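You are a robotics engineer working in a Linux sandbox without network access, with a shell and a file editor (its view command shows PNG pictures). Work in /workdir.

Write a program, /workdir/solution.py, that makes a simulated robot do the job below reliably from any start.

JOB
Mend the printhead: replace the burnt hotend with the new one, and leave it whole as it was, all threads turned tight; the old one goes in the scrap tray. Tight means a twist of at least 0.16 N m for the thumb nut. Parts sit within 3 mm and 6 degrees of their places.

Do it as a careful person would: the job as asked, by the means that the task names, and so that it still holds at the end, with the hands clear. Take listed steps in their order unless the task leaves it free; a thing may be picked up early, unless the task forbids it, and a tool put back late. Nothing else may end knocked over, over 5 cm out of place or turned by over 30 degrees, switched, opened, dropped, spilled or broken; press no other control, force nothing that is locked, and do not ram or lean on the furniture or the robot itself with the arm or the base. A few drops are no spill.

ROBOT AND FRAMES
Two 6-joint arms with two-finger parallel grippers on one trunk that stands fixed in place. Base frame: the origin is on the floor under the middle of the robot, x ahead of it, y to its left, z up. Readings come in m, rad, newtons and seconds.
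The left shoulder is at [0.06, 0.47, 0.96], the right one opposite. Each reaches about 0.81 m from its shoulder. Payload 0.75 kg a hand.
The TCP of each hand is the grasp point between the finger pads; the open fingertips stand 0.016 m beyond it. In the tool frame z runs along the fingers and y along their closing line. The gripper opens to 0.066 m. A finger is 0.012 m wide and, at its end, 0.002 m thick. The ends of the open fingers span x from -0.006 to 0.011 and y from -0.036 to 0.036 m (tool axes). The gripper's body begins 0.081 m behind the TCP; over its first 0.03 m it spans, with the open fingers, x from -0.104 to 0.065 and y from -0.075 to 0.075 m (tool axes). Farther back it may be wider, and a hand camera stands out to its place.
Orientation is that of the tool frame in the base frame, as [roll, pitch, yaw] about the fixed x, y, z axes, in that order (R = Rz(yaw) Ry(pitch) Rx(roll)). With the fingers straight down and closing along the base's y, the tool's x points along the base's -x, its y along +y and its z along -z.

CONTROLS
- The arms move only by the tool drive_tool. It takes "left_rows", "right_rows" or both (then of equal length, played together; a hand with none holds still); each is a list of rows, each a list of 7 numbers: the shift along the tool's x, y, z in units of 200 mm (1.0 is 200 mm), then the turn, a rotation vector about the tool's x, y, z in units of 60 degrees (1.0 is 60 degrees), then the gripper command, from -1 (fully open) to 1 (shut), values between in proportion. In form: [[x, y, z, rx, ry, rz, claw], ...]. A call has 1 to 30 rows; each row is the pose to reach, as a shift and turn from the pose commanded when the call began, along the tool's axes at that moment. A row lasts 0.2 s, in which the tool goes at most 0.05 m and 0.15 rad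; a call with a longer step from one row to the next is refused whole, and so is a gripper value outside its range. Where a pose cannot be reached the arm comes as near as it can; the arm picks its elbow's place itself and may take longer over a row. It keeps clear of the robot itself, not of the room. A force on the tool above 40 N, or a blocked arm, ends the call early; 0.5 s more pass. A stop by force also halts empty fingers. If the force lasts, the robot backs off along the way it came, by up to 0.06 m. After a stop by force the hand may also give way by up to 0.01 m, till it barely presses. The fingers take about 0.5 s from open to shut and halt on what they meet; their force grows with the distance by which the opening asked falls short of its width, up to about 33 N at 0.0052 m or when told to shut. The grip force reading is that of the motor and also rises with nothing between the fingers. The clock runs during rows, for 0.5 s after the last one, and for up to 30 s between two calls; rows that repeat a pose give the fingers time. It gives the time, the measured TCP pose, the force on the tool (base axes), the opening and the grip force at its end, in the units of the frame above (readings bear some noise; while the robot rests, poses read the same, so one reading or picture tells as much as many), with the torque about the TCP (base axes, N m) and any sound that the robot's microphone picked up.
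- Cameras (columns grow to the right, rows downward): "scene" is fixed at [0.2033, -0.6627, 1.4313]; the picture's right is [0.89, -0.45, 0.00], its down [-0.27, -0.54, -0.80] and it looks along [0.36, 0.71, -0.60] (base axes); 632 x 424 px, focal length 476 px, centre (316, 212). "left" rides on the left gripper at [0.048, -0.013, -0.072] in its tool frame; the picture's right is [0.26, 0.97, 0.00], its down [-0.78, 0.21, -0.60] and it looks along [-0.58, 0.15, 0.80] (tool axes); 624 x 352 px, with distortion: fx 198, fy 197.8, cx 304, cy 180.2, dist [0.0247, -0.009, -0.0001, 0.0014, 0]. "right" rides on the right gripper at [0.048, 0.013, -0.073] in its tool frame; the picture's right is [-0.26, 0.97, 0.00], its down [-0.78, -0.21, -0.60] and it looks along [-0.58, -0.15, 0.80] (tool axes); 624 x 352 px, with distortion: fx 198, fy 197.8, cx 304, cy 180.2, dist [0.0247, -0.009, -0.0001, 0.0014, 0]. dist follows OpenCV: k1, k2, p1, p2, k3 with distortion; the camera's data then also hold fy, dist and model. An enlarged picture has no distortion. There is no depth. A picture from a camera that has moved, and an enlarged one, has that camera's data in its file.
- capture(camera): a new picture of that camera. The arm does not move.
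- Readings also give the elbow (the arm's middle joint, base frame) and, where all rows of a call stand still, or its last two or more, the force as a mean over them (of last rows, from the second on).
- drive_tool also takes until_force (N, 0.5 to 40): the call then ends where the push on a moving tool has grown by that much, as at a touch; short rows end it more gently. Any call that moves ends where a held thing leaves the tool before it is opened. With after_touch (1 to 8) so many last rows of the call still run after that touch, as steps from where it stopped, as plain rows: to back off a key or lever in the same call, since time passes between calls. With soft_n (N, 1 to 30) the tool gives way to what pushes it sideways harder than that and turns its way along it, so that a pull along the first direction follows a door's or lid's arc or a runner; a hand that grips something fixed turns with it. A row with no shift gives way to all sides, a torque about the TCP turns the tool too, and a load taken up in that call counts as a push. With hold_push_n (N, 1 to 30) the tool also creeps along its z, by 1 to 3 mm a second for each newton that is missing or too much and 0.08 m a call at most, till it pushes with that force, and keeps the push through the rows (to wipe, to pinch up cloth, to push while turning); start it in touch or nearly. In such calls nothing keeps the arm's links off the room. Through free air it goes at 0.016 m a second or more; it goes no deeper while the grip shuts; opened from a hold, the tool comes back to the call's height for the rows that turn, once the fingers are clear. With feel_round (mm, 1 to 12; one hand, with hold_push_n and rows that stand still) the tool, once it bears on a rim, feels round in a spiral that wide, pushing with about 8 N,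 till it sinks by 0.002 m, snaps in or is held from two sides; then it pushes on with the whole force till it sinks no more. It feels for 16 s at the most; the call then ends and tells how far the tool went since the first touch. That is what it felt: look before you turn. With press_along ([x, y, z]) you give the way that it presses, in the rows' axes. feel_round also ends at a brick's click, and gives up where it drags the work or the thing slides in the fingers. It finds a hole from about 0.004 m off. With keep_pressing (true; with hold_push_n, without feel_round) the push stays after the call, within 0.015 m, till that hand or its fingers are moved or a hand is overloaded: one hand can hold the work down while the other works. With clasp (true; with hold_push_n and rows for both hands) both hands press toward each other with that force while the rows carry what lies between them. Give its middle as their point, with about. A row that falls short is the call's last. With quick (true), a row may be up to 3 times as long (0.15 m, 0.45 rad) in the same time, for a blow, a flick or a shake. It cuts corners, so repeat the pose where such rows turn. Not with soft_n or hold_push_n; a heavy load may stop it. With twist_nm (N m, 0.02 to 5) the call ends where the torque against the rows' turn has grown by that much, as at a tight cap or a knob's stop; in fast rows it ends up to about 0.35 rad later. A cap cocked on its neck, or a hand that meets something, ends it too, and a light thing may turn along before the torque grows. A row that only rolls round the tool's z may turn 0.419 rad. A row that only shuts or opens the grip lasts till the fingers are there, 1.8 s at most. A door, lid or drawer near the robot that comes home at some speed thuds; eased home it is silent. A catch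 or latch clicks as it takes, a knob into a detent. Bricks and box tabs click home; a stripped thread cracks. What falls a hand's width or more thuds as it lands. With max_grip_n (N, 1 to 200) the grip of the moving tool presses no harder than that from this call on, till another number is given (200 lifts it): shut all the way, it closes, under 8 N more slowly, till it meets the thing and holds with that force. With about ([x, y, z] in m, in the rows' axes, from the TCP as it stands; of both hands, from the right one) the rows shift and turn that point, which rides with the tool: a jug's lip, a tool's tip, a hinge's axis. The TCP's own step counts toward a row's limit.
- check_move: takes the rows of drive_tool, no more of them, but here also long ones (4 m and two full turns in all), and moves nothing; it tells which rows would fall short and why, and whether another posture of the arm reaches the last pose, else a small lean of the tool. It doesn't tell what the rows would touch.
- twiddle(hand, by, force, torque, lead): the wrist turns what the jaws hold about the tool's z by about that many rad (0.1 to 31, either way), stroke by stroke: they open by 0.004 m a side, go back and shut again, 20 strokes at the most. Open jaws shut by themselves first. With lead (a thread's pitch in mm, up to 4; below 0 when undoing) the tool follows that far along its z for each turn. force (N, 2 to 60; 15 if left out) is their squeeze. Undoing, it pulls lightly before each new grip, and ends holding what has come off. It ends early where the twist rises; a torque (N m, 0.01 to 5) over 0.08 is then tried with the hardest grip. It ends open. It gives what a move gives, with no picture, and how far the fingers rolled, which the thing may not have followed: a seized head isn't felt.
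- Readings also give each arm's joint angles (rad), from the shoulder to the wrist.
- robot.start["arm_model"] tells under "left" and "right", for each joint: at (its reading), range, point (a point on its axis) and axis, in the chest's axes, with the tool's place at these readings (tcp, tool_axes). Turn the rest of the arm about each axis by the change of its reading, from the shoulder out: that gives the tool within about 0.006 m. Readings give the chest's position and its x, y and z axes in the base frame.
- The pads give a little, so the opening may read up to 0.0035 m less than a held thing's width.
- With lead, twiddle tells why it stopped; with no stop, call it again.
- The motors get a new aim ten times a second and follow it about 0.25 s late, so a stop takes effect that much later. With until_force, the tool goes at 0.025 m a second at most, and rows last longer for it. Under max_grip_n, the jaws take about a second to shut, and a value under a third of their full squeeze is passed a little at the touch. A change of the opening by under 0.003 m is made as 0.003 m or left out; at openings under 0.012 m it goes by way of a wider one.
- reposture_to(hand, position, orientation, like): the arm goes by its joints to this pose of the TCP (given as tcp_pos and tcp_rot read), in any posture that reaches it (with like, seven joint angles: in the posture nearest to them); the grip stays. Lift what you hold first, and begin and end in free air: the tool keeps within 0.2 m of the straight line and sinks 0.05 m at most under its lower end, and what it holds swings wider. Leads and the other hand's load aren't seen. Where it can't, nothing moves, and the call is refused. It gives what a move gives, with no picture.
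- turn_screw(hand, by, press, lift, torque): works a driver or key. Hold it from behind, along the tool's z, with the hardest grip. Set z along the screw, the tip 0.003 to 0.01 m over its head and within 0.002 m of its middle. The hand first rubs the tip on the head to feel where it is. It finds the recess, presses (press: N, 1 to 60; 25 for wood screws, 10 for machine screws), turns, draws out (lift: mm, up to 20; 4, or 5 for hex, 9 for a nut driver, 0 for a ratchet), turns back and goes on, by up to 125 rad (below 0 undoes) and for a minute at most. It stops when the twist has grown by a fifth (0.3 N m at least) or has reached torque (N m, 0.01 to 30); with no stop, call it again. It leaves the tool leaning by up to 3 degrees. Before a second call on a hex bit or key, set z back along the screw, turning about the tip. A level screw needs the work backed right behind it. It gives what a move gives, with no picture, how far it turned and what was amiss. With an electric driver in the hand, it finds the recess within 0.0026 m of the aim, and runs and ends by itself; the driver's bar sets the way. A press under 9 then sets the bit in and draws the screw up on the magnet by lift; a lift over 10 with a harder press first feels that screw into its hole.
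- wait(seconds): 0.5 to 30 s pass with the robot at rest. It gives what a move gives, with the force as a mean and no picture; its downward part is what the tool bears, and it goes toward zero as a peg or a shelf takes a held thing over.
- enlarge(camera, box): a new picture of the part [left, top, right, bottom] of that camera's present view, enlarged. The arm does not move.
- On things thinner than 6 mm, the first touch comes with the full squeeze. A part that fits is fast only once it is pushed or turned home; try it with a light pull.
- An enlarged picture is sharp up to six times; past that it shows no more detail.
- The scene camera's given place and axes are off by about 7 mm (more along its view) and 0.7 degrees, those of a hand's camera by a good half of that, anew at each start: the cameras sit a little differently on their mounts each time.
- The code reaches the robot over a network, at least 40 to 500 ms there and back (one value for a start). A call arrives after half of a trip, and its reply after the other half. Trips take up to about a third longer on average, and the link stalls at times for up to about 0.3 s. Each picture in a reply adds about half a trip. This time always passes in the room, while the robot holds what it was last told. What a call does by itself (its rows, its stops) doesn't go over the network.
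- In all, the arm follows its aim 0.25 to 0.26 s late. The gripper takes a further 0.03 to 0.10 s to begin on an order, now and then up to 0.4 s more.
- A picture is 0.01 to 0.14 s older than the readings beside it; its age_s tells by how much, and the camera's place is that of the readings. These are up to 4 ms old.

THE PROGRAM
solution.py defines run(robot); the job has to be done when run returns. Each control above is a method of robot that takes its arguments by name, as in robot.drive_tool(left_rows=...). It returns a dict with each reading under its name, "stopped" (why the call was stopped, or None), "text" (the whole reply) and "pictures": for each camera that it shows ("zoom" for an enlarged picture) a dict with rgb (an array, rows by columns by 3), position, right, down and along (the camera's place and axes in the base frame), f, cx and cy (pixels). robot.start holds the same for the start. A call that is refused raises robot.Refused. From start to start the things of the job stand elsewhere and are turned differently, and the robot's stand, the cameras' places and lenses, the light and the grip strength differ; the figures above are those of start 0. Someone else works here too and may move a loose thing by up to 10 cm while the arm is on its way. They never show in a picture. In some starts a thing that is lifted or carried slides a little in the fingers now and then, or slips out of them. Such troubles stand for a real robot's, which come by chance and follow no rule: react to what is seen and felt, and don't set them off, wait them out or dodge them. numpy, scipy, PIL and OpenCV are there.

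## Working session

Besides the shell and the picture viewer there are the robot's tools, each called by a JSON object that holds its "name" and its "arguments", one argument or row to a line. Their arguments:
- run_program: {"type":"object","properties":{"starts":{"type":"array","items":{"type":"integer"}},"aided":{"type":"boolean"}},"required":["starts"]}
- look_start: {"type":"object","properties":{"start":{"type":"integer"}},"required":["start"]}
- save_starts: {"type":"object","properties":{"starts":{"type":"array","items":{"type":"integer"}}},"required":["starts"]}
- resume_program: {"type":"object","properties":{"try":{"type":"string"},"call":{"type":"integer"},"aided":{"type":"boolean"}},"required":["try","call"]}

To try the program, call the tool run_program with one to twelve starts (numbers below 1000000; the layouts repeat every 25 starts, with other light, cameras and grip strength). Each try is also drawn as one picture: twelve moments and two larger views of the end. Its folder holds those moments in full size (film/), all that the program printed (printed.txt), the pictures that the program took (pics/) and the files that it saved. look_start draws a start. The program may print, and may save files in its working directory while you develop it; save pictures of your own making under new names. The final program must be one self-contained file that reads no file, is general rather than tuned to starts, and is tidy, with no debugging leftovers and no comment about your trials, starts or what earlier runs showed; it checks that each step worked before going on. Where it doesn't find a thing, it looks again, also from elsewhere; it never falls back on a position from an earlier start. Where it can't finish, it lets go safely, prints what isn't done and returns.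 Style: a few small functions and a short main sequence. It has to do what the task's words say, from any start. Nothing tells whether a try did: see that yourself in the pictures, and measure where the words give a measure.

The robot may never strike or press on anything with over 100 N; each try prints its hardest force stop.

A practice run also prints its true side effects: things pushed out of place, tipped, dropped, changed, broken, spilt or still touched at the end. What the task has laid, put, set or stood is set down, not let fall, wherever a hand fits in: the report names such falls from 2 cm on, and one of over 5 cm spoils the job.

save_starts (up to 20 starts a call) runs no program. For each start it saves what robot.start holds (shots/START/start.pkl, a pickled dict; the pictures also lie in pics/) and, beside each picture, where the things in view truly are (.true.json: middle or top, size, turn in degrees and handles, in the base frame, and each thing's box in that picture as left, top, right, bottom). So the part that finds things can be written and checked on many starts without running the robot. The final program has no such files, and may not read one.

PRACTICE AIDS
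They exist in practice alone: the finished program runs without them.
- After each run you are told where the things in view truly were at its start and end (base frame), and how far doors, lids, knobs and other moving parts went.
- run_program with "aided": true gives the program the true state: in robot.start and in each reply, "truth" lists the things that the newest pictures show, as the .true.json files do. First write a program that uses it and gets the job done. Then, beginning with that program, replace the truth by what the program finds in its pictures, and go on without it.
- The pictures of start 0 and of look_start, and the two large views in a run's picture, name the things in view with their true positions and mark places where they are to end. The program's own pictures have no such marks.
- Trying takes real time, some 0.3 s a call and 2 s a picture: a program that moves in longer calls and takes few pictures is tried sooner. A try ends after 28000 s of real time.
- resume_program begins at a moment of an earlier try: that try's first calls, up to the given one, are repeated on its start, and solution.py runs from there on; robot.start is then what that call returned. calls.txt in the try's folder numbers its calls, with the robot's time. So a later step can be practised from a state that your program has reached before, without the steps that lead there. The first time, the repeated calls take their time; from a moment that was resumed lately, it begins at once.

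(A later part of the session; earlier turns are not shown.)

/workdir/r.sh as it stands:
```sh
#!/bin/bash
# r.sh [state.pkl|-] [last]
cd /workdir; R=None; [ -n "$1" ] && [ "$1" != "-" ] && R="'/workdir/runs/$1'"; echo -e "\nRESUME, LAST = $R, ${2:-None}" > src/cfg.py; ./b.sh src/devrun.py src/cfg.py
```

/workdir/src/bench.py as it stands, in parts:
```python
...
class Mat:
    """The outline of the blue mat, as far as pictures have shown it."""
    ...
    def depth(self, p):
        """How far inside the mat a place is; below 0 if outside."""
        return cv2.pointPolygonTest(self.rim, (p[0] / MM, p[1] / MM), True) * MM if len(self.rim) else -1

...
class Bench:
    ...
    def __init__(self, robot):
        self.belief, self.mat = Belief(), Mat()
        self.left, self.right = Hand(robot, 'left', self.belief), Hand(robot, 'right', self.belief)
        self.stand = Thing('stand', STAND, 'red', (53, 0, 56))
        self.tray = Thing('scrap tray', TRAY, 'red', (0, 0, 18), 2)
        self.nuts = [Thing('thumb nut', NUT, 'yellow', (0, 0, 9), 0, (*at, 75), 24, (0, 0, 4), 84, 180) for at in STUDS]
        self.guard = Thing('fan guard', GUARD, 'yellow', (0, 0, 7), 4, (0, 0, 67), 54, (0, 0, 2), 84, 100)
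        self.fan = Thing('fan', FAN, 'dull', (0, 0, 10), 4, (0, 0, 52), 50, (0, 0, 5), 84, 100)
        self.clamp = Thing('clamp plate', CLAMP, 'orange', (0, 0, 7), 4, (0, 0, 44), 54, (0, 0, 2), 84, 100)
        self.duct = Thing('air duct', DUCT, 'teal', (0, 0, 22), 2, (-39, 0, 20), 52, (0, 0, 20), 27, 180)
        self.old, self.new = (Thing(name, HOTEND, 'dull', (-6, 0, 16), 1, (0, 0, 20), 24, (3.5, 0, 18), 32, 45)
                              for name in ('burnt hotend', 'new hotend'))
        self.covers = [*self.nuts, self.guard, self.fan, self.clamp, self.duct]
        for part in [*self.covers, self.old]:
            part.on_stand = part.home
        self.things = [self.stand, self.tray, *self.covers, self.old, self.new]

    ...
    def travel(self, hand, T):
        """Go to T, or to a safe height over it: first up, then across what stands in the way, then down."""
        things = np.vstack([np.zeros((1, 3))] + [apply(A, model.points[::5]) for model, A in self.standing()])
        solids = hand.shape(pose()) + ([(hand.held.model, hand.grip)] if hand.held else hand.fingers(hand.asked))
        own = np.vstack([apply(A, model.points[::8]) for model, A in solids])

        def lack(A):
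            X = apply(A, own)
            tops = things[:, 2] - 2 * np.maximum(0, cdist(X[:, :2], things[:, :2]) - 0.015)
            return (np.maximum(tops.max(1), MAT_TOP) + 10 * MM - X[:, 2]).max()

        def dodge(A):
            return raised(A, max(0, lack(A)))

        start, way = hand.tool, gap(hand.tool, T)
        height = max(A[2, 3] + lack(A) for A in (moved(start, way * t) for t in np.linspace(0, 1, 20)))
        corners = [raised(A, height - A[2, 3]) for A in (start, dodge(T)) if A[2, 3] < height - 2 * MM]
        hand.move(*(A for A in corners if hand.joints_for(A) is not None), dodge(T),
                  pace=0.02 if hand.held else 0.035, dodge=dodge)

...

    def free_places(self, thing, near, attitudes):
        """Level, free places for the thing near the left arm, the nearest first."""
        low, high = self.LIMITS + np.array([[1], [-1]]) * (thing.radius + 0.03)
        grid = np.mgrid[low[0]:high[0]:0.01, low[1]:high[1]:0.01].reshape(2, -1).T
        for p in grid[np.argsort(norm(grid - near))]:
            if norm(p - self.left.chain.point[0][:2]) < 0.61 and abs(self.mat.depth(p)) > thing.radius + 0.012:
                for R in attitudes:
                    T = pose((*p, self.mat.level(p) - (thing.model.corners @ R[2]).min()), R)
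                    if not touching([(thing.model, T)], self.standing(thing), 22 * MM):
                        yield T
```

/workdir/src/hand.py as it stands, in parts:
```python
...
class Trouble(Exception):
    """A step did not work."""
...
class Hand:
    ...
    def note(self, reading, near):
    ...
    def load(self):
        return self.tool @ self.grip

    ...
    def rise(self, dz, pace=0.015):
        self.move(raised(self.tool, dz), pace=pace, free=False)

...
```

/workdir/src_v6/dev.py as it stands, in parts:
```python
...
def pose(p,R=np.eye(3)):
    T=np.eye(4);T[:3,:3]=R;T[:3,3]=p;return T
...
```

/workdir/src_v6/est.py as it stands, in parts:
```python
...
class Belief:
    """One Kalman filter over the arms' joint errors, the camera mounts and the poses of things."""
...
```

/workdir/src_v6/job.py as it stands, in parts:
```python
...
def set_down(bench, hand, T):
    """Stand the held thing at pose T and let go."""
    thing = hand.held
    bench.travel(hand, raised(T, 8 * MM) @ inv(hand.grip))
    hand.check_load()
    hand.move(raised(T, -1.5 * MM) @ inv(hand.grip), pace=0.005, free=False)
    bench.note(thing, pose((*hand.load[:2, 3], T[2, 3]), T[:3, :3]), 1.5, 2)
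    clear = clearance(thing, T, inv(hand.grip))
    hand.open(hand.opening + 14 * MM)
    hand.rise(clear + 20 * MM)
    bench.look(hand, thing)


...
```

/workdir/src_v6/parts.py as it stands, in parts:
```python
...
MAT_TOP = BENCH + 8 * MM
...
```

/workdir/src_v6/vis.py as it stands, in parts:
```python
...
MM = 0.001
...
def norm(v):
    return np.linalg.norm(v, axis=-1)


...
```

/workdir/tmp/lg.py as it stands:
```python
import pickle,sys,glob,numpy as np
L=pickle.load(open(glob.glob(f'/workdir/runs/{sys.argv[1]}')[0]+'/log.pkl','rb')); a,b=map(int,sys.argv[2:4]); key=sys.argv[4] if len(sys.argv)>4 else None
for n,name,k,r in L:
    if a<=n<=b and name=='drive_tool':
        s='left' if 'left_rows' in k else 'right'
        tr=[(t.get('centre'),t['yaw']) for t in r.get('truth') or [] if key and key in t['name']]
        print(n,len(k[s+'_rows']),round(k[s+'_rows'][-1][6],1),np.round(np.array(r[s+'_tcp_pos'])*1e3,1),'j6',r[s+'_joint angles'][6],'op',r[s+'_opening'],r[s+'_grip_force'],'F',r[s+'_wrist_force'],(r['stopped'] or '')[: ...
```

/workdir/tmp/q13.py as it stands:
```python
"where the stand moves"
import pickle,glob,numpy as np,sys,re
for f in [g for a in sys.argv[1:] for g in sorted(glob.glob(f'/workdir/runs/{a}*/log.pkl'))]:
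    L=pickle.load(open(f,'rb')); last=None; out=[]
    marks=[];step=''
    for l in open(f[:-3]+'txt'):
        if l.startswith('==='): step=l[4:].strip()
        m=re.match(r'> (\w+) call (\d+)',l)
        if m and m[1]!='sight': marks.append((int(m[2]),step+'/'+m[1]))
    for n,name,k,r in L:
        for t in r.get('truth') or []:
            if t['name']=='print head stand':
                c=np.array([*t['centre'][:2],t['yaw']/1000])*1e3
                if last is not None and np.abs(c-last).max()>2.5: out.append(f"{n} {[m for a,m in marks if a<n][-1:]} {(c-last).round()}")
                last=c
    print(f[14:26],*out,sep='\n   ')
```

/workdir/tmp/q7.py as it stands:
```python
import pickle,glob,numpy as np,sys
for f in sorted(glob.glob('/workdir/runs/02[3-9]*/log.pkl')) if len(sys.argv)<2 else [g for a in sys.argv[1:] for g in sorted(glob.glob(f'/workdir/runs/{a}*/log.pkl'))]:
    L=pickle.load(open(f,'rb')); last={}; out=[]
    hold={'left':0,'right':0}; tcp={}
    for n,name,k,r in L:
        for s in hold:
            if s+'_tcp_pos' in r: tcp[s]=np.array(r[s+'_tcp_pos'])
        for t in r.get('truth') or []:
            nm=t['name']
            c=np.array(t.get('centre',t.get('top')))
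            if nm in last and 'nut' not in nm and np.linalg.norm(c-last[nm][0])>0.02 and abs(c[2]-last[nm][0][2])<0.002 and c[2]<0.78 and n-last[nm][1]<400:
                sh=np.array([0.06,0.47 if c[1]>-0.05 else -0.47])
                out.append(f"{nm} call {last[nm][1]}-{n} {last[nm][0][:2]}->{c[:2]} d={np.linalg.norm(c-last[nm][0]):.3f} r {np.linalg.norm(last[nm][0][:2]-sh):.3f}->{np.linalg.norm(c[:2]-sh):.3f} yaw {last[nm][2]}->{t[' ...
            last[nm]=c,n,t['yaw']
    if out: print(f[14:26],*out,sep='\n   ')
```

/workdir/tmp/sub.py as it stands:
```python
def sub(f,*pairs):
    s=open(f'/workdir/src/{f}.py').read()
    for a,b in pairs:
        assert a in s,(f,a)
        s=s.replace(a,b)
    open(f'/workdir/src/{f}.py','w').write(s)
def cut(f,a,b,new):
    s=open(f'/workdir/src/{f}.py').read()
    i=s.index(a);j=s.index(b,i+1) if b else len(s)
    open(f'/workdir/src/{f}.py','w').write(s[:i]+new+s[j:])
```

```bash
cd /workdir && PYTHONPATH=tmp python3 - <<'E'
from sub import *
sub('bench',("""        def lack(A):
""","""        def lack(A, floor=MAT_TOP):
"""),("np.maximum(tops.max(1), MAT_TOP) + 10","np.maximum(tops.max(1), floor) + 10"),
("""        height = max(A[2, 3] + lack(A) for A in""","""        floor = MAT_TOP + 20 * MM * (norm(way[:2]) > 0.02)
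        height = max(A[2, 3] + lack(A, floor) for A in"""),
("""        self.belief, self.mat = Belief(), Mat()
""","""        self.belief, self.mat = Belief(), Mat()
        self.taken = []                                 # places at which something unforeseen was felt
"""),
("""            if norm(p - self.left.chain.point[0][:2]) < 0.61 and abs(self.mat.depth(p)) > thing.radius + 0.012:
""","""            if (norm(p - self.left.chain.point[0][:2]) < 0.61 and abs(self.mat.depth(p)) > thing.radius + 0.012
                    and not self.is_taken(p)):
"""),
("""    def free_places(""","""    def is_taken(self, p):
        return any(norm(p - place) < 0.09 for place in self.taken)

    def free_places("""))
sub('job',("""    bench.note(thing, pose((*hand.load[:2, 3]""","""    if hand.load[2, 3] > T[2, 3] + 5.5 * MM and not bench.is_taken(T[:2, 3]):
        bench.taken.append(T[:2, 3])
        hand.rise(20 * MM)
        raise Trouble(f'something lies where the {thing.name} was to go')
    bench.note(thing, pose((*hand.load[:2, 3]"""))
E
cd tmp;  (for a in "0 5 8 15" "21 23 19 12"; do python3 mock.py $a > mock_${a%% *}.txt 2>&1 & done; wait; cat mock_0.txt mock_21.txt | cut -c1-200); cd ..; ./r.sh -
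```

```text
0 [0.48 0.37] (43, 49) (49, 48) (59, 38) (45, 23) (48, 55) (56, 47) (48, 6) [48.  6.] r tilt 25 az 0 [66.  5.] l tilt 45 az 244 [53. 19.] l tilt 0 az 0 526 214 12.3
5 [0.57 0.29] (45, 34) (46, 29) (49, 41) (57, 41) (51, 49) (46, 25) (49, 6) [49.  6.] r tilt 30 az 0 [66.  7.] l tilt 45 az 244 [49. 10.] l tilt 0 az 0 529 215 16.3
8 [0.57 0.37] (45, 35) (45, 40) (49, 47) (49, 29) (57, 51) (46, 52) (47, 6) [47.  6.] r tilt 25 az 0 [64.  2.] l tilt 50 az 244 [47. 16.] l tilt 0 az 0 543 217 9.4
15 [0.48 0.41] (43, 52) (43, 30) (56, 49) (50, 54) (50, 26) (56, 32) (48, 6) [48.  6.] r tilt 25 az 0 [65.  3.] l tilt 45 az 240 [47. 17.] l tilt 0 az 0 545 217 10.1
21 [0.59 0.29] (47, 34) (48, 29) (52, 41) (45, 23) (62, 41) (45, 45) (48, 6) [48.  6.] r tilt 25 az 0 [65.  5.] l tilt 40 az 244 [48.  9.] l tilt 0 az 0 524 214 17.7
23 [0.58 0.46] (45, 48) (49, 51) (46, 37) (53, 32) (64, 34) (52, 56) (47, 6) [47.  6.] r tilt 25 az 0 [64.  6.] l tilt 35 az 244 [47. 20.] l tilt 0 az 0 542 218 9.8
19 [0.58 0.39] (46, 44) (45, 39) (52, 49) (45, 31) (58, 54) (52, 27) (47, 6) [47.  6.] r tilt 25 az 0 [64.  4.] l tilt 40 az 240 [47. 17.] l tilt 0 az 0 540 217 9.6
12 [0.47 0.37] (43, 49) (49, 47) (57, 32) (45, 22) (57, 47) (47, 53) (47, 6) [47.  6.] r tilt 25 az 0 [65.  5.] l tilt 40 az 244 [53. 19.] l tilt 0 az 0 525 214 10.0
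```

{"name": "run_program", "arguments": {
  "starts": [25,26,27,28,29,30,31,32,33,34,35,36],
  "aided": true
}}

```text
start 25: the program ran to its end; ended at 1202 s after 586 calls; force stops 0; side effects: none; picture: runs/040_start25/film.png
truly, at the start (base frame, m): print head stand middle [0.478, 0.362, 0.782], turned -95.0 degrees; new hotend middle [0.658, 0.059, 0.76], turned 93.0 degrees; clamp plate middle [0.479, 0.372, 0.788], turned -95.0 degrees; heat sink fan middle [0.479, 0.372, 0.799], turned -95.0 degrees; fan guard middle [0.479, 0.372, 0.811], turned -95.0 degrees; air duct middle [0.483, 0.411, 0.776], turned -95.0 degrees; thumb nut middle [0.498, 0.351, 0.821], turned -95.0 degrees; thumb nut middle [0.461, 0.394, 0.821], turned -95.0 degrees; scrap tray top [0.665, -0.323, 0.752], turned -89.0 degrees; print head board middle [0.591, -0.129, 0.744], turned -89.0 degrees
truly, at the end (base frame, m): print head stand middle [0.477, 0.366, 0.782], turned -94.0 degrees; clamp plate middle [0.477, 0.376, 0.788], turned -94.0 degrees; heat sink fan middle [0.477, 0.376, 0.799], turned -94.0 degrees; fan guard middle [0.477, 0.376, 0.811], turned -94.0 degrees; air duct middle [0.48, 0.415, 0.776], turned -94.0 degrees; thumb nut middle [0.496, 0.355, 0.821], turned -148.0 degrees; thumb nut middle [0.459, 0.398, 0.821], turned -89.0 degrees; burnt hotend middle [0.663, -0.322, 0.764], turned -143.0 degrees; scrap tray top [0.665, -0.323, 0.752], turned -89.0 degrees; scrap tray middle [0.665, -0.323, 0.763], turned -89.0 degrees; print head board middle [0.591, -0.129, 0.744], turned -89.0 degrees; print head leaflet middle [0.862, -0.15, 0.873], turned -90.0 degrees
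DONE 586 1201.9

start 26: the program ran to its end; ended at 1086 s after 547 calls; force stops 0; side effects: none; picture: runs/040_start26/film.png
truly, at the start (base frame, m): print head stand middle [0.561, 0.337, 0.782], turned -92.0 degrees; new hotend middle [0.663, 0.066, 0.76], turned 89.0 degrees; clamp plate middle [0.562, 0.347, 0.788], turned -92.0 degrees; heat sink fan middle [0.562, 0.347, 0.799], turned -92.0 degrees; fan guard middle [0.562, 0.347, 0.811], turned -92.0 degrees; air duct middle [0.563, 0.386, 0.776], turned -92.0 degrees; thumb nut middle [0.581, 0.326, 0.821], turned -92.0 degrees; thumb nut middle [0.542, 0.368, 0.821], turned -92.0 degrees; scrap tray top [0.644, -0.316, 0.752], turned -93.0 degrees; print head board middle [0.584, -0.118, 0.744], turned -93.0 degrees
truly, at the end (base frame, m): print head stand middle [0.559, 0.341, 0.782], turned -90.0 degrees; clamp plate middle [0.559, 0.35, 0.788], turned -90.0 degrees; heat sink fan middle [0.559, 0.351, 0.799], turned -90.0 degrees; fan guard middle [0.559, 0.351, 0.811], turned -90.0 degrees; air duct middle [0.559, 0.39, 0.776], turned -90.0 degrees; thumb nut middle [0.579, 0.331, 0.821], turned -85.0 degrees; thumb nut middle [0.539, 0.371, 0.821], turned -87.0 degrees; burnt hotend middle [0.642, -0.315, 0.764], turned -178.0 degrees; scrap tray top [0.644, -0.316, 0.752], turned -93.0 degrees; scrap tray middle [0.644, -0.316, 0.763], turned -93.0 degrees; print head board middle [0.584, -0.118, 0.744], turned -93.0 degrees; print head leaflet middle [0.862, -0.15, 0.873], turned -90.0 degrees
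DONE 547 1086.4

start 27: the program ran to its end; ended at 1081 s after 578 calls; force stops 1, the hardest at 40 N; side effects: none; picture: runs/040_start27/film.png
truly, at the start (base frame, m): print head stand middle [0.516, 0.411, 0.782], turned -83.0 degrees; new hotend middle [0.657, 0.052, 0.76], turned 91.0 degrees; clamp plate middle [0.515, 0.421, 0.788], turned -83.0 degrees; heat sink fan middle [0.515, 0.421, 0.799], turned -83.0 degrees; fan guard middle [0.515, 0.421, 0.811], turned -83.0 degrees; air duct middle [0.51, 0.459, 0.776], turned -83.0 degrees; thumb nut middle [0.537, 0.403, 0.821], turned -83.0 degrees; thumb nut middle [0.492, 0.438, 0.821], turned -83.0 degrees; scrap tray top [0.65, -0.33, 0.752], turned -91.0 degrees; print head board middle [0.584, -0.134, 0.744], turned -91.0 degrees
truly, at the end (base frame, m): print head stand middle [0.513, 0.414, 0.782], turned -82.0 degrees; clamp plate middle [0.511, 0.424, 0.788], turned -82.0 degrees; heat sink fan middle [0.511, 0.424, 0.799], turned -82.0 degrees; fan guard middle [0.511, 0.423, 0.811], turned -82.0 degrees; air duct middle [0.506, 0.462, 0.776], turned -82.0 degrees; thumb nut middle [0.534, 0.407, 0.821], turned -81.0 degrees; thumb nut middle [0.489, 0.44, 0.821], turned -106.0 degrees; burnt hotend middle [0.644, -0.33, 0.764], turned -172.0 degrees; scrap tray top [0.65, -0.33, 0.752], turned -91.0 degrees; scrap tray middle [0.65, -0.33, 0.763], turned -91.0 degrees; print head board middle [0.584, -0.134, 0.744], turned -91.0 degrees; print head leaflet middle [0.862, -0.15, 0.873], turned -90.0 degrees
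DONE 578 1081.2

start 28: the program ran to its end; ended at 1127 s after 574 calls; force stops 0; side effects: none; picture: runs/040_start28/film.png
truly, at the start (base frame, m): print head stand middle [0.494, 0.303, 0.782], turned -74.0 degrees; new hotend middle [0.658, 0.059, 0.76], turned 90.0 degrees; clamp plate middle [0.491, 0.312, 0.788], turned -74.0 degrees; heat sink fan middle [0.491, 0.312, 0.799], turned -74.0 degrees; fan guard middle [0.491, 0.312, 0.811], turned -74.0 degrees; air duct middle [0.48, 0.35, 0.776], turned -74.0 degrees; thumb nut middle [0.516, 0.299, 0.821], turned -74.0 degrees; thumb nut middle [0.466, 0.326, 0.821], turned -74.0 degrees; burnt hotend middle [0.489, 0.319, 0.772], turned -32.0 degrees; scrap tray top [0.648, -0.323, 0.752], turned -92.0 degrees; print head board middle [0.583, -0.126, 0.744], turned -92.0 degrees
truly, at the end (base frame, m): print head stand middle [0.496, 0.31, 0.782], turned -78.0 degrees; new hotend middle [0.492, 0.327, 0.772], turned 69.0 degrees; clamp plate middle [0.494, 0.32, 0.788], turned -78.0 degrees; heat sink fan middle [0.494, 0.32, 0.799], turned -79.0 degrees; fan guard middle [0.494, 0.32, 0.811], turned -79.0 degrees; air duct middle [0.486, 0.358, 0.776], turned -78.0 degrees; thumb nut middle [0.518, 0.304, 0.821], turned -55.0 degrees; thumb nut middle [0.47, 0.336, 0.821], turned -51.0 degrees; burnt hotend middle [0.642, -0.323, 0.764], turned -163.0 degrees; scrap tray top [0.648, -0.323, 0.752], turned -92.0 degrees; scrap tray middle [0.648, -0.323, 0.763], turned -92.0 degrees; print head board middle [0.583, -0.126, 0.744], turned -92.0 degrees; print head leaflet middle [0.862, -0.15, 0.873], turned -90.0 degrees
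DONE 574 1127.4

start 29: the program ran to its end; ended at 962 s after 485 calls; force stops 0; side effects: none; picture: runs/040_start29/film.png
truly, at the start (base frame, m): print head stand middle [0.461, 0.282, 0.782], turned -81.0 degrees; new hotend middle [0.649, 0.051, 0.76], turned 93.0 degrees; clamp plate middle [0.459, 0.291, 0.788], turned -81.0 degrees; heat sink fan middle [0.459, 0.291, 0.799], turned -81.0 degrees; fan guard middle [0.459, 0.291, 0.811], turned -81.0 degrees; air duct middle [0.454, 0.33, 0.776], turned -81.0 degrees; thumb nut middle [0.482, 0.275, 0.821], turned -81.0 degrees; thumb nut middle [0.437, 0.308, 0.821], turned -81.0 degrees; burnt hotend middle [0.458, 0.298, 0.772], turned 61.0 degrees; print head board middle [0.582, -0.137, 0.744], turned -89.0 degrees
truly, at the end (base frame, m): print head stand middle [0.46, 0.283, 0.782], turned -81.0 degrees; new hotend middle [0.458, 0.3, 0.772], turned 149.0 degrees; clamp plate middle [0.459, 0.293, 0.788], turned -81.0 degrees; heat sink fan middle [0.459, 0.293, 0.799], turned -81.0 degrees; fan guard middle [0.459, 0.293, 0.811], turned -81.0 degrees; air duct middle [0.452, 0.332, 0.776], turned -81.0 degrees; thumb nut middle [0.481, 0.277, 0.821], turned -55.0 degrees; thumb nut middle [0.436, 0.31, 0.821], turned -49.0 degrees; burnt hotend middle [0.654, -0.329, 0.764], turned 162.0 degrees; scrap tray top [0.655, -0.331, 0.752], turned -89.0 degrees; scrap tray middle [0.655, -0.331, 0.763], turned -89.0 degrees; print head board middle [0.582, -0.137, 0.744], turned -89.0 degrees; print head leaflet middle [0.855, -0.108, 0.873], turned -90.0 degrees
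DONE 485 961.7

start 30: the program ran to its end; ended at 1056 s after 550 calls; force stops 0; side effects: none; picture: runs/040_start30/film.png
truly, at the start (base frame, m): print head stand middle [0.565, 0.281, 0.782], turned -99.0 degrees; new hotend middle [0.663, 0.072, 0.76], turned 92.0 degrees; clamp plate middle [0.566, 0.291, 0.788], turned -99.0 degrees; heat sink fan middle [0.566, 0.291, 0.799], turned -99.0 degrees; fan guard middle [0.566, 0.291, 0.811], turned -99.0 degrees; air duct middle [0.572, 0.33, 0.776], turned -99.0 degrees; thumb nut middle [0.583, 0.268, 0.821], turned -99.0 degrees; thumb nut middle [0.55, 0.314, 0.821], turned -99.0 degrees; burnt hotend middle [0.567, 0.298, 0.772], turned 129.0 degrees; scrap tray top [0.663, -0.31, 0.752], turned -90.0 degrees; print head board middle [0.593, -0.115, 0.744], turned -90.0 degrees
truly, at the end (base frame, m): print head stand middle [0.56, 0.282, 0.782], turned -100.0 degrees; clamp plate middle [0.562, 0.292, 0.788], turned -100.0 degrees; heat sink fan middle [0.563, 0.292, 0.799], turned -100.0 degrees; fan guard middle [0.563, 0.292, 0.811], turned -100.0 degrees; air duct middle [0.569, 0.331, 0.776], turned -100.0 degrees; thumb nut middle [0.578, 0.269, 0.821], turned -104.0 degrees; thumb nut middle [0.546, 0.315, 0.821], turned -102.0 degrees; burnt hotend middle [0.664, -0.308, 0.764], turned 26.0 degrees; scrap tray top [0.663, -0.31, 0.752], turned -90.0 degrees; scrap tray middle [0.663, -0.31, 0.763], turned -90.0 degrees; print head board middle [0.593, -0.115, 0.744], turned -90.0 degrees; print head leaflet middle [0.862, -0.1, 0.873], turned -90.0 degrees
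DONE 550 1055.8

start 31: the program ran to its end; ended at 1193 s after 511 calls; force stops 0; side effects: none; picture: runs/040_start31/film.png
truly, at the start (base frame, m): print head stand middle [0.501, 0.302, 0.782], turned -84.0 degrees; new hotend middle [0.653, 0.049, 0.76], turned 92.0 degrees; clamp plate middle [0.5, 0.312, 0.788], turned -84.0 degrees; heat sink fan middle [0.5, 0.312, 0.799], turned -84.0 degrees; fan guard middle [0.5, 0.312, 0.811], turned -84.0 degrees; air duct middle [0.495, 0.35, 0.776], turned -84.0 degrees; thumb nut middle [0.522, 0.294, 0.821], turned -84.0 degrees; thumb nut middle [0.478, 0.329, 0.821], turned -84.0 degrees; burnt hotend middle [0.499, 0.319, 0.772], turned 60.0 degrees; scrap tray top [0.651, -0.333, 0.752], turned -90.0 degrees; print head board middle [0.582, -0.138, 0.744], turned -90.0 degrees
truly, at the end (base frame, m): print head stand middle [0.499, 0.304, 0.782], turned -84.0 degrees; clamp plate middle [0.498, 0.314, 0.788], turned -84.0 degrees; heat sink fan middle [0.498, 0.314, 0.799], turned -84.0 degrees; fan guard middle [0.498, 0.314, 0.811], turned -84.0 degrees; air duct middle [0.494, 0.353, 0.776], turned -84.0 degrees; thumb nut middle [0.52, 0.296, 0.821], turned -60.0 degrees; thumb nut middle [0.476, 0.332, 0.821], turned -60.0 degrees; burnt hotend middle [0.646, -0.334, 0.764], turned -179.0 degrees; scrap tray top [0.651, -0.333, 0.752], turned -90.0 degrees; scrap tray middle [0.651, -0.333, 0.763], turned -90.0 degrees; print head board middle [0.582, -0.138, 0.744], turned -90.0 degrees; print head leaflet middle [0.857, -0.13, 0.873], turned -90.0 degrees
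DONE 511 1193.0

start 32: the program ran to its end; ended at 1046 s after 584 calls; force stops 0; side effects: none; picture: runs/040_start32/film.png
truly, at the start (base frame, m): print head stand middle [0.578, 0.309, 0.782], turned -109.0 degrees; new hotend middle [0.667, 0.101, 0.76], turned 92.0 degrees; clamp plate middle [0.581, 0.319, 0.788], turned -109.0 degrees; heat sink fan middle [0.581, 0.319, 0.799], turned -109.0 degrees; fan guard middle [0.581, 0.319, 0.811], turned -109.0 degrees; air duct middle [0.594, 0.356, 0.776], turned -109.0 degrees; thumb nut middle [0.594, 0.293, 0.821], turned -109.0 degrees; thumb nut middle [0.569, 0.344, 0.821], turned -109.0 degrees; scrap tray top [0.665, -0.281, 0.752], turned -90.0 degrees; print head board middle [0.596, -0.086, 0.744], turned -90.0 degrees
truly, at the end (base frame, m): print head stand middle [0.576, 0.314, 0.782], turned -108.0 degrees; clamp plate middle [0.579, 0.324, 0.788], turned -108.0 degrees; heat sink fan middle [0.579, 0.324, 0.799], turned -108.0 degrees; fan guard middle [0.58, 0.324, 0.811], turned -108.0 degrees; air duct middle [0.591, 0.361, 0.776], turned -108.0 degrees; thumb nut middle [0.592, 0.298, 0.821], turned -71.0 degrees; thumb nut middle [0.567, 0.349, 0.821], turned 156.0 degrees; burnt hotend middle [0.668, -0.283, 0.764], turned -34.0 degrees; scrap tray top [0.665, -0.281, 0.752], turned -90.0 degrees; scrap tray middle [0.665, -0.281, 0.763], turned -90.0 degrees; print head board middle [0.596, -0.086, 0.744], turned -90.0 degrees; print head leaflet middle [0.862, -0.1, 0.873], turned -90.0 degrees
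DONE 584 1045.6

start 33: the program ran to its end; ended at 995 s after 547 calls; force stops 0; side effects: none; picture: runs/040_start33/film.png
truly, at the start (base frame, m): print head stand middle [0.579, 0.365, 0.782], turned -66.0 degrees; new hotend middle [0.644, 0.031, 0.76], turned 94.0 degrees; clamp plate middle [0.575, 0.374, 0.788], turned -66.0 degrees; heat sink fan middle [0.575, 0.374, 0.799], turned -66.0 degrees; fan guard middle [0.575, 0.374, 0.811], turned -66.0 degrees; air duct middle [0.559, 0.41, 0.776], turned -66.0 degrees; thumb nut middle [0.601, 0.364, 0.821], turned -66.0 degrees; thumb nut middle [0.548, 0.384, 0.821], turned -66.0 degrees; burnt hotend middle [0.572, 0.381, 0.772], turned 137.0 degrees; scrap tray top [0.656, -0.351, 0.752], turned -88.0 degrees; print head board middle [0.58, -0.158, 0.744], turned -88.0 degrees
truly, at the end (base frame, m): print head stand middle [0.575, 0.369, 0.782], turned -67.0 degrees; new hotend middle [0.569, 0.384, 0.772], turned -85.0 degrees; clamp plate middle [0.572, 0.378, 0.788], turned -67.0 degrees; heat sink fan middle [0.571, 0.378, 0.799], turned -67.0 degrees; fan guard middle [0.571, 0.378, 0.811], turned -67.0 degrees; air duct middle [0.556, 0.414, 0.776], turned -68.0 degrees; thumb nut middle [0.598, 0.367, 0.821], turned -48.0 degrees; thumb nut middle [0.545, 0.389, 0.821], turned -43.0 degrees; burnt hotend middle [0.654, -0.349, 0.764], turned -41.0 degrees; scrap tray top [0.656, -0.351, 0.752], turned -88.0 degrees; scrap tray middle [0.656, -0.351, 0.763], turned -88.0 degrees; print head board middle [0.58, -0.159, 0.744], turned -88.0 degrees; print head leaflet middle [0.862, -0.15, 0.873], turned -90.0 degrees
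DONE 547 994.5

start 34: the program ran to its end; ended at 1256 s after 573 calls; force stops 0; side effects: none; picture: runs/040_start34/film.png
truly, at the start (base frame, m): print head stand middle [0.507, 0.298, 0.782], turned -127.0 degrees; new hotend middle [0.664, 0.068, 0.76], turned 91.0 degrees; clamp plate middle [0.513, 0.306, 0.788], turned -127.0 degrees; heat sink fan middle [0.513, 0.306, 0.799], turned -127.0 degrees; fan guard middle [0.513, 0.306, 0.811], turned -127.0 degrees; air duct middle [0.537, 0.337, 0.776], turned -127.0 degrees; thumb nut middle [0.517, 0.278, 0.821], turned -127.0 degrees; thumb nut middle [0.509, 0.334, 0.821], turned -127.0 degrees; scrap tray top [0.661, -0.314, 0.752], turned -90.0 degrees; print head board middle [0.592, -0.118, 0.744], turned -90.0 degrees
truly, at the end (base frame, m): print head stand middle [0.511, 0.299, 0.782], turned -129.0 degrees; clamp plate middle [0.518, 0.307, 0.788], turned -128.0 degrees; heat sink fan middle [0.518, 0.306, 0.799], turned -129.0 degrees; fan guard middle [0.518, 0.306, 0.811], turned -129.0 degrees; air duct middle [0.542, 0.337, 0.776], turned -128.0 degrees; thumb nut middle [0.521, 0.279, 0.821], turned -151.0 degrees; thumb nut middle [0.514, 0.335, 0.821], turned -163.0 degrees; burnt hotend middle [0.656, -0.311, 0.764], turned 89.0 degrees; scrap tray top [0.661, -0.314, 0.752], turned -90.0 degrees; scrap tray middle [0.661, -0.314, 0.763], turned -90.0 degrees; print head board middle [0.592, -0.118, 0.744], turned -90.0 degrees; print head leaflet middle [0.862, -0.15, 0.873], turned -90.0 degrees
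DONE 573 1255.5

start 35: the program ran to its end; ended at 1293 s after 540 calls; force stops 0; side effects: none; picture: runs/040_start35/film.png
truly, at the start (base frame, m): print head stand middle [0.533, 0.273, 0.782], turned -91.0 degrees; new hotend middle [0.643, 0.034, 0.76], turned 93.0 degrees; clamp plate middle [0.533, 0.283, 0.788], turned -91.0 degrees; heat sink fan middle [0.533, 0.283, 0.799], turned -91.0 degrees; fan guard middle [0.533, 0.283, 0.811], turned -91.0 degrees; air duct middle [0.534, 0.322, 0.776], turned -91.0 degrees; thumb nut middle [0.552, 0.263, 0.821], turned -91.0 degrees; thumb nut middle [0.513, 0.304, 0.821], turned -91.0 degrees; scrap tray top [0.652, -0.348, 0.752], turned -89.0 degrees; print head board middle [0.577, -0.155, 0.744], turned -89.0 degrees
truly, at the end (base frame, m): print head stand middle [0.532, 0.275, 0.782], turned -92.0 degrees; new hotend middle [0.532, 0.291, 0.772], turned -157.0 degrees; clamp plate middle [0.532, 0.285, 0.788], turned -92.0 degrees; heat sink fan middle [0.532, 0.285, 0.799], turned -92.0 degrees; fan guard middle [0.532, 0.285, 0.811], turned -92.0 degrees; air duct middle [0.533, 0.324, 0.776], turned -91.0 degrees; thumb nut middle [0.551, 0.264, 0.821], turned -80.0 degrees; thumb nut middle [0.512, 0.305, 0.821], turned -76.0 degrees; burnt hotend middle [0.646, -0.349, 0.764], turned -151.0 degrees; scrap tray top [0.652, -0.348, 0.752], turned -89.0 degrees; scrap tray middle [0.652, -0.348, 0.763], turned -89.0 degrees; print head board middle [0.577, -0.155, 0.744], turned -89.0 degrees; print head leaflet middle [0.859, -0.118, 0.873], turned -89.0 degrees
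DONE 540 1292.4

start 36: the program ran to its end; ended at 860 s after 463 calls; force stops 0; side effects: none; picture: runs/040_start36/film.png
truly, at the start (base frame, m): print head stand middle [0.517, 0.355, 0.782], turned -66.0 degrees; new hotend middle [0.651, 0.047, 0.76], turned 92.0 degrees; clamp plate middle [0.513, 0.364, 0.788], turned -66.0 degrees; heat sink fan middle [0.513, 0.364, 0.799], turned -66.0 degrees; fan guard middle [0.513, 0.364, 0.811], turned -66.0 degrees; air duct middle [0.497, 0.4, 0.776], turned -66.0 degrees; thumb nut middle [0.539, 0.354, 0.821], turned -66.0 degrees; thumb nut middle [0.487, 0.374, 0.821], turned -66.0 degrees; burnt hotend middle [0.51, 0.371, 0.772], turned 136.0 degrees; scrap tray top [0.654, -0.335, 0.752], turned -89.0 degrees; print head board middle [0.583, -0.141, 0.744], turned -89.0 degrees
truly, at the end (base frame, m): print head stand middle [0.513, 0.356, 0.782], turned -65.0 degrees; new hotend middle [0.505, 0.371, 0.772], turned 76.0 degrees; clamp plate middle [0.508, 0.365, 0.788], turned -65.0 degrees; heat sink fan middle [0.508, 0.365, 0.799], turned -65.0 degrees; fan guard middle [0.509, 0.365, 0.811], turned -65.0 degrees; air duct middle [0.492, 0.4, 0.776], turned -65.0 degrees; thumb nut middle [0.535, 0.355, 0.821], turned -35.0 degrees; thumb nut middle [0.482, 0.375, 0.821], turned -39.0 degrees; burnt hotend middle [0.651, -0.333, 0.764], turned 170.0 degrees; scrap tray top [0.654, -0.335, 0.752], turned -89.0 degrees; scrap tray middle [0.654, -0.335, 0.763], turned -89.0 degrees; print head board middle [0.583, -0.141, 0.744], turned -89.0 degrees; print head leaflet middle [0.854, -0.14, 0.873], turned -89.0 degrees
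DONE 463 859.8
```

```bash
cd /workdir; cat > tmp/odd.sh <<'E'
for d in /workdir/runs/$1*; do echo "-- ${d##*/} dips $(grep -c '^  dip' $d/log.txt) jig $(grep -c '^  jiggle' $d/log.txt)"; awk '/^===/{step=$0} /Trying again|  # |> rake|wring False/{ if ($0 !~ /torque grew|snap|click|pop/ && $0 !~ /Trying again: stopped/) print "   " step " | " substr($0,1,110)}' $d/log.txt; done
E
bash tmp/odd.sh 040; python3 tmp/q13.py 040 | grep -B1 "^  "; python3 tmp/q7.py 040 | cut -c1-150
```

```text
-- 040_start25 dips 10 jig 5
-- 040_start26 dips 7 jig 1
   === 14 tighten thumb nut | Trying again: the thumb nut is not where it was.
-- 040_start27 dips 7 jig 2
   === 3 take_off fan guard |   # 109 ['stopped in row 14 (left hand): the force on the tool passed its limit at 40 N (the readings are from
   === 3 take_off fan guard | Trying again: something lies where the fan guard was to go.
-- 040_start28 dips 7 jig 1
-- 040_start29 dips 9 jig 3
   === 15 tighten thumb nut | Trying again: the thumb nut is not where it was.
-- 040_start30 dips 7 jig 2
   === 14 tighten thumb nut | Trying again: the fingers lost the thumb nut.
   === 15 tighten thumb nut |     wring False [-0.01, 0.17, 0.23, 0.27, 0.27, 0.26, 0.25, 0.23, 0.19, 0.19, 0.16, 0.24, 0.35]
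-- 040_start31 dips 7 jig 1
-- 040_start32 dips 7 jig 2
   === 8 scrap burnt hotend | Trying again: the scrap tray is not where it was.
   === 9 put_on new hotend | Trying again: the new hotend is not where it was.
-- 040_start33 dips 8 jig 1
-- 040_start34 dips 8 jig 2
   === 3 take_off fan guard | Trying again: the fingers did not close on the fan guard.
   === 3 take_off fan guard | Trying again: the fingers did not close on the fan guard.
   === 3 take_off fan guard | Trying again: the fingers did not close on the fan guard.
-- 040_start35 dips 7 jig 2
-- 040_start36 dips 7 jig 2
040_start28/
   548 ['15 tighten thumb nut/do_up'] [ 4.  2. -3.]
--
040_start30/
   420 ['14 tighten thumb nut/do_up'] [-3.  0. -2.]
--
040_start36/
   447 ['15 tighten thumb nut/do_up'] [-3.  0.  2.]
040_start27/
   new hotend call 240-241 [0.656 0.054]->[0.467 0.198] d=0.238 r 0.727->0.490 yaw -48.0->3.0 tcp [0.4682 0.1947 0.7864]
040_start30/
   new hotend call 226-227 [0.661 0.072]->[0.496 0.139] d=0.178 r 0.721->0.547 yaw -39.0->-118.0 tcp [0.4922 0.1348 0.7905]
040_start32/
   new hotend call 236-237 [0.667 0.101]->[0.581 0.1  ] d=0.086 r 0.710->0.639 yaw 91.0->102.0 tcp [0.6588 0.0993 0.8097]
040_start33/
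   new hotend call 241-242 [0.643 0.033]->[0.448 0.182] d=0.245 r 0.729->0.483 yaw -47.0->20.0 tcp [0.4476 0.1801 0.7965]
040_start34/
   new hotend call 291-292 [0.662 0.071]->[0.492 0.1  ] d=0.172 r 0.722->0.569 yaw -52.0->-160.0 tcp [0.4969 0.1074 0.7947]
040_start35/
   air duct call 277-278 [0.638 0.317]->[0.444 0.238] d=0.209 r 0.598->0.449 yaw -92.0->0.0 tcp [0.4455 0.2411 0.7983]
040_start36/
   new hotend call 215-216 [0.648 0.049]->[0.496 0.085] d=0.156 r 0.723->0.582 yaw -29.0->-68.0 tcp [0.4993 0.0882 0.7899]
```

```bash
cd /workdir && wc -l src/*.py && cat b.sh r.sh && python3 tmp/lg.py 040_start27 100 115 guard
```

```text
   273 src/bench.py
     2 src/cfg.py
    70 src/dev.py
   194 src/devrun.py
    93 src/est.py
   334 src/hand.py
   554 src/job.py
   113 src/parts.py
   322 src/vis.py
    24 src/x1.py
    32 src/x10.py
    35 src/x11.py
    36 src/x12.py
    23 src/x13.py
    26 src/x14.py
    25 src/x15.py
    25 src/x16.py
    23 src/x2.py
    27 src/x3.py
    16 src/x4.py
    25 src/x5.py
    37 src/x6.py
    34 src/x7.py
    41 src/x8.py
    33 src/x9.py
  2417 total
#!/bin/bash
cd /workdir; cat src/vis.py src/est.py src/parts.py src/hand.py src/bench.py src/job.py "$@" > solution.py; python3 -c "import solution"
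#!/bin/bash
# r.sh [state.pkl|-] [last]
cd /workdir; R=None; [ -n "$1" ] && [ "$1" != "-" ] && R="'/workdir/runs/$1'"; echo -e "\nRESUME, LAST = $R, ${2:-None}" > src/cfg.py; ./b.sh src/devrun.py src/cfg.py
100 6 -1.0 [515.  426.  833.9] j6 1.784 op 0.0659 0.0 F [2.7, -1.1, -2.0]  ([0.515, 0.421, 0.811], -83.0)
102 5 -1.0 [513.5 425.2 834.5] j6 1.778 op 0.0659 0.1 F [1.0, 0.4, -0.6]  ([0.515, 0.421, 0.811], -83.0)
103 5 -1.0 [514.5 424.  836.1] j6 1.782 op 0.0659 0.0 F [2.5, -0.5, -1.3]  ([0.515, 0.421, 0.811], -83.0)
104 6 -1.0 [513.8 424.8 825.1] j6 1.785 op 0.0659 0.1 F [-1.9, 0.4, -1.9]  ([0.515, 0.421, 0.811], -83.0)
105 2 1.0 [513.5 424.8 825.3] j6 1.785 op 0.0533 33.2 F [-2.6, 0.6, -0.1]  ([0.514, 0.421, 0.811], -83.0)
106 8 1.0 [512.5 425.3 850.1] j6 1.782 op 0.0533 33.4 F [2.4, -0.8, -1.0]  ([0.513, 0.422, 0.836], -83.0)
109 16 1.0 [525.7 534.4 794.7] j6 1.515 op 0.0533 32.9 F [-4.0, -0.7, -2.3] stopped in row 14 (left hand): the force on the to ([0.526, 0.532, 0.78], -85.0)
110 2 -1.0 [ 589.1 -325.   992.6] j6 0.017 op 0.0659 0.1 F [-0.5, -0.4, 0.3]  ([0.526, 0.532, 0.781], -85.0)
111 2 -1.0 [ 589.1 -325.   992.6] j6 0.017 op 0.0659 0.0 F [-0.7, -0.5, -0.2]  ([0.527, 0.532, 0.781], -85.0)
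112 7 1.0 [530.4 535.5 790.9] j6 1.513 op 0.0533 33.6 F [2.6, -14.0, 6.3]  ([0.532, 0.533, 0.777], -85.0)
114 12 1.0 [530.8 534.5 772.1] j6 1.517 op 0.0533 32.7 F [-1.6, -15.2, 5.1]  ([0.532, 0.533, 0.758], -85.0)
115 6 1.0 [534.4 534.9 797.8] j6 1.522 op 0.0533 33.0 F [-0.4, -1.7, -1.8]  ([0.536, 0.533, 0.784], -84.0)
```

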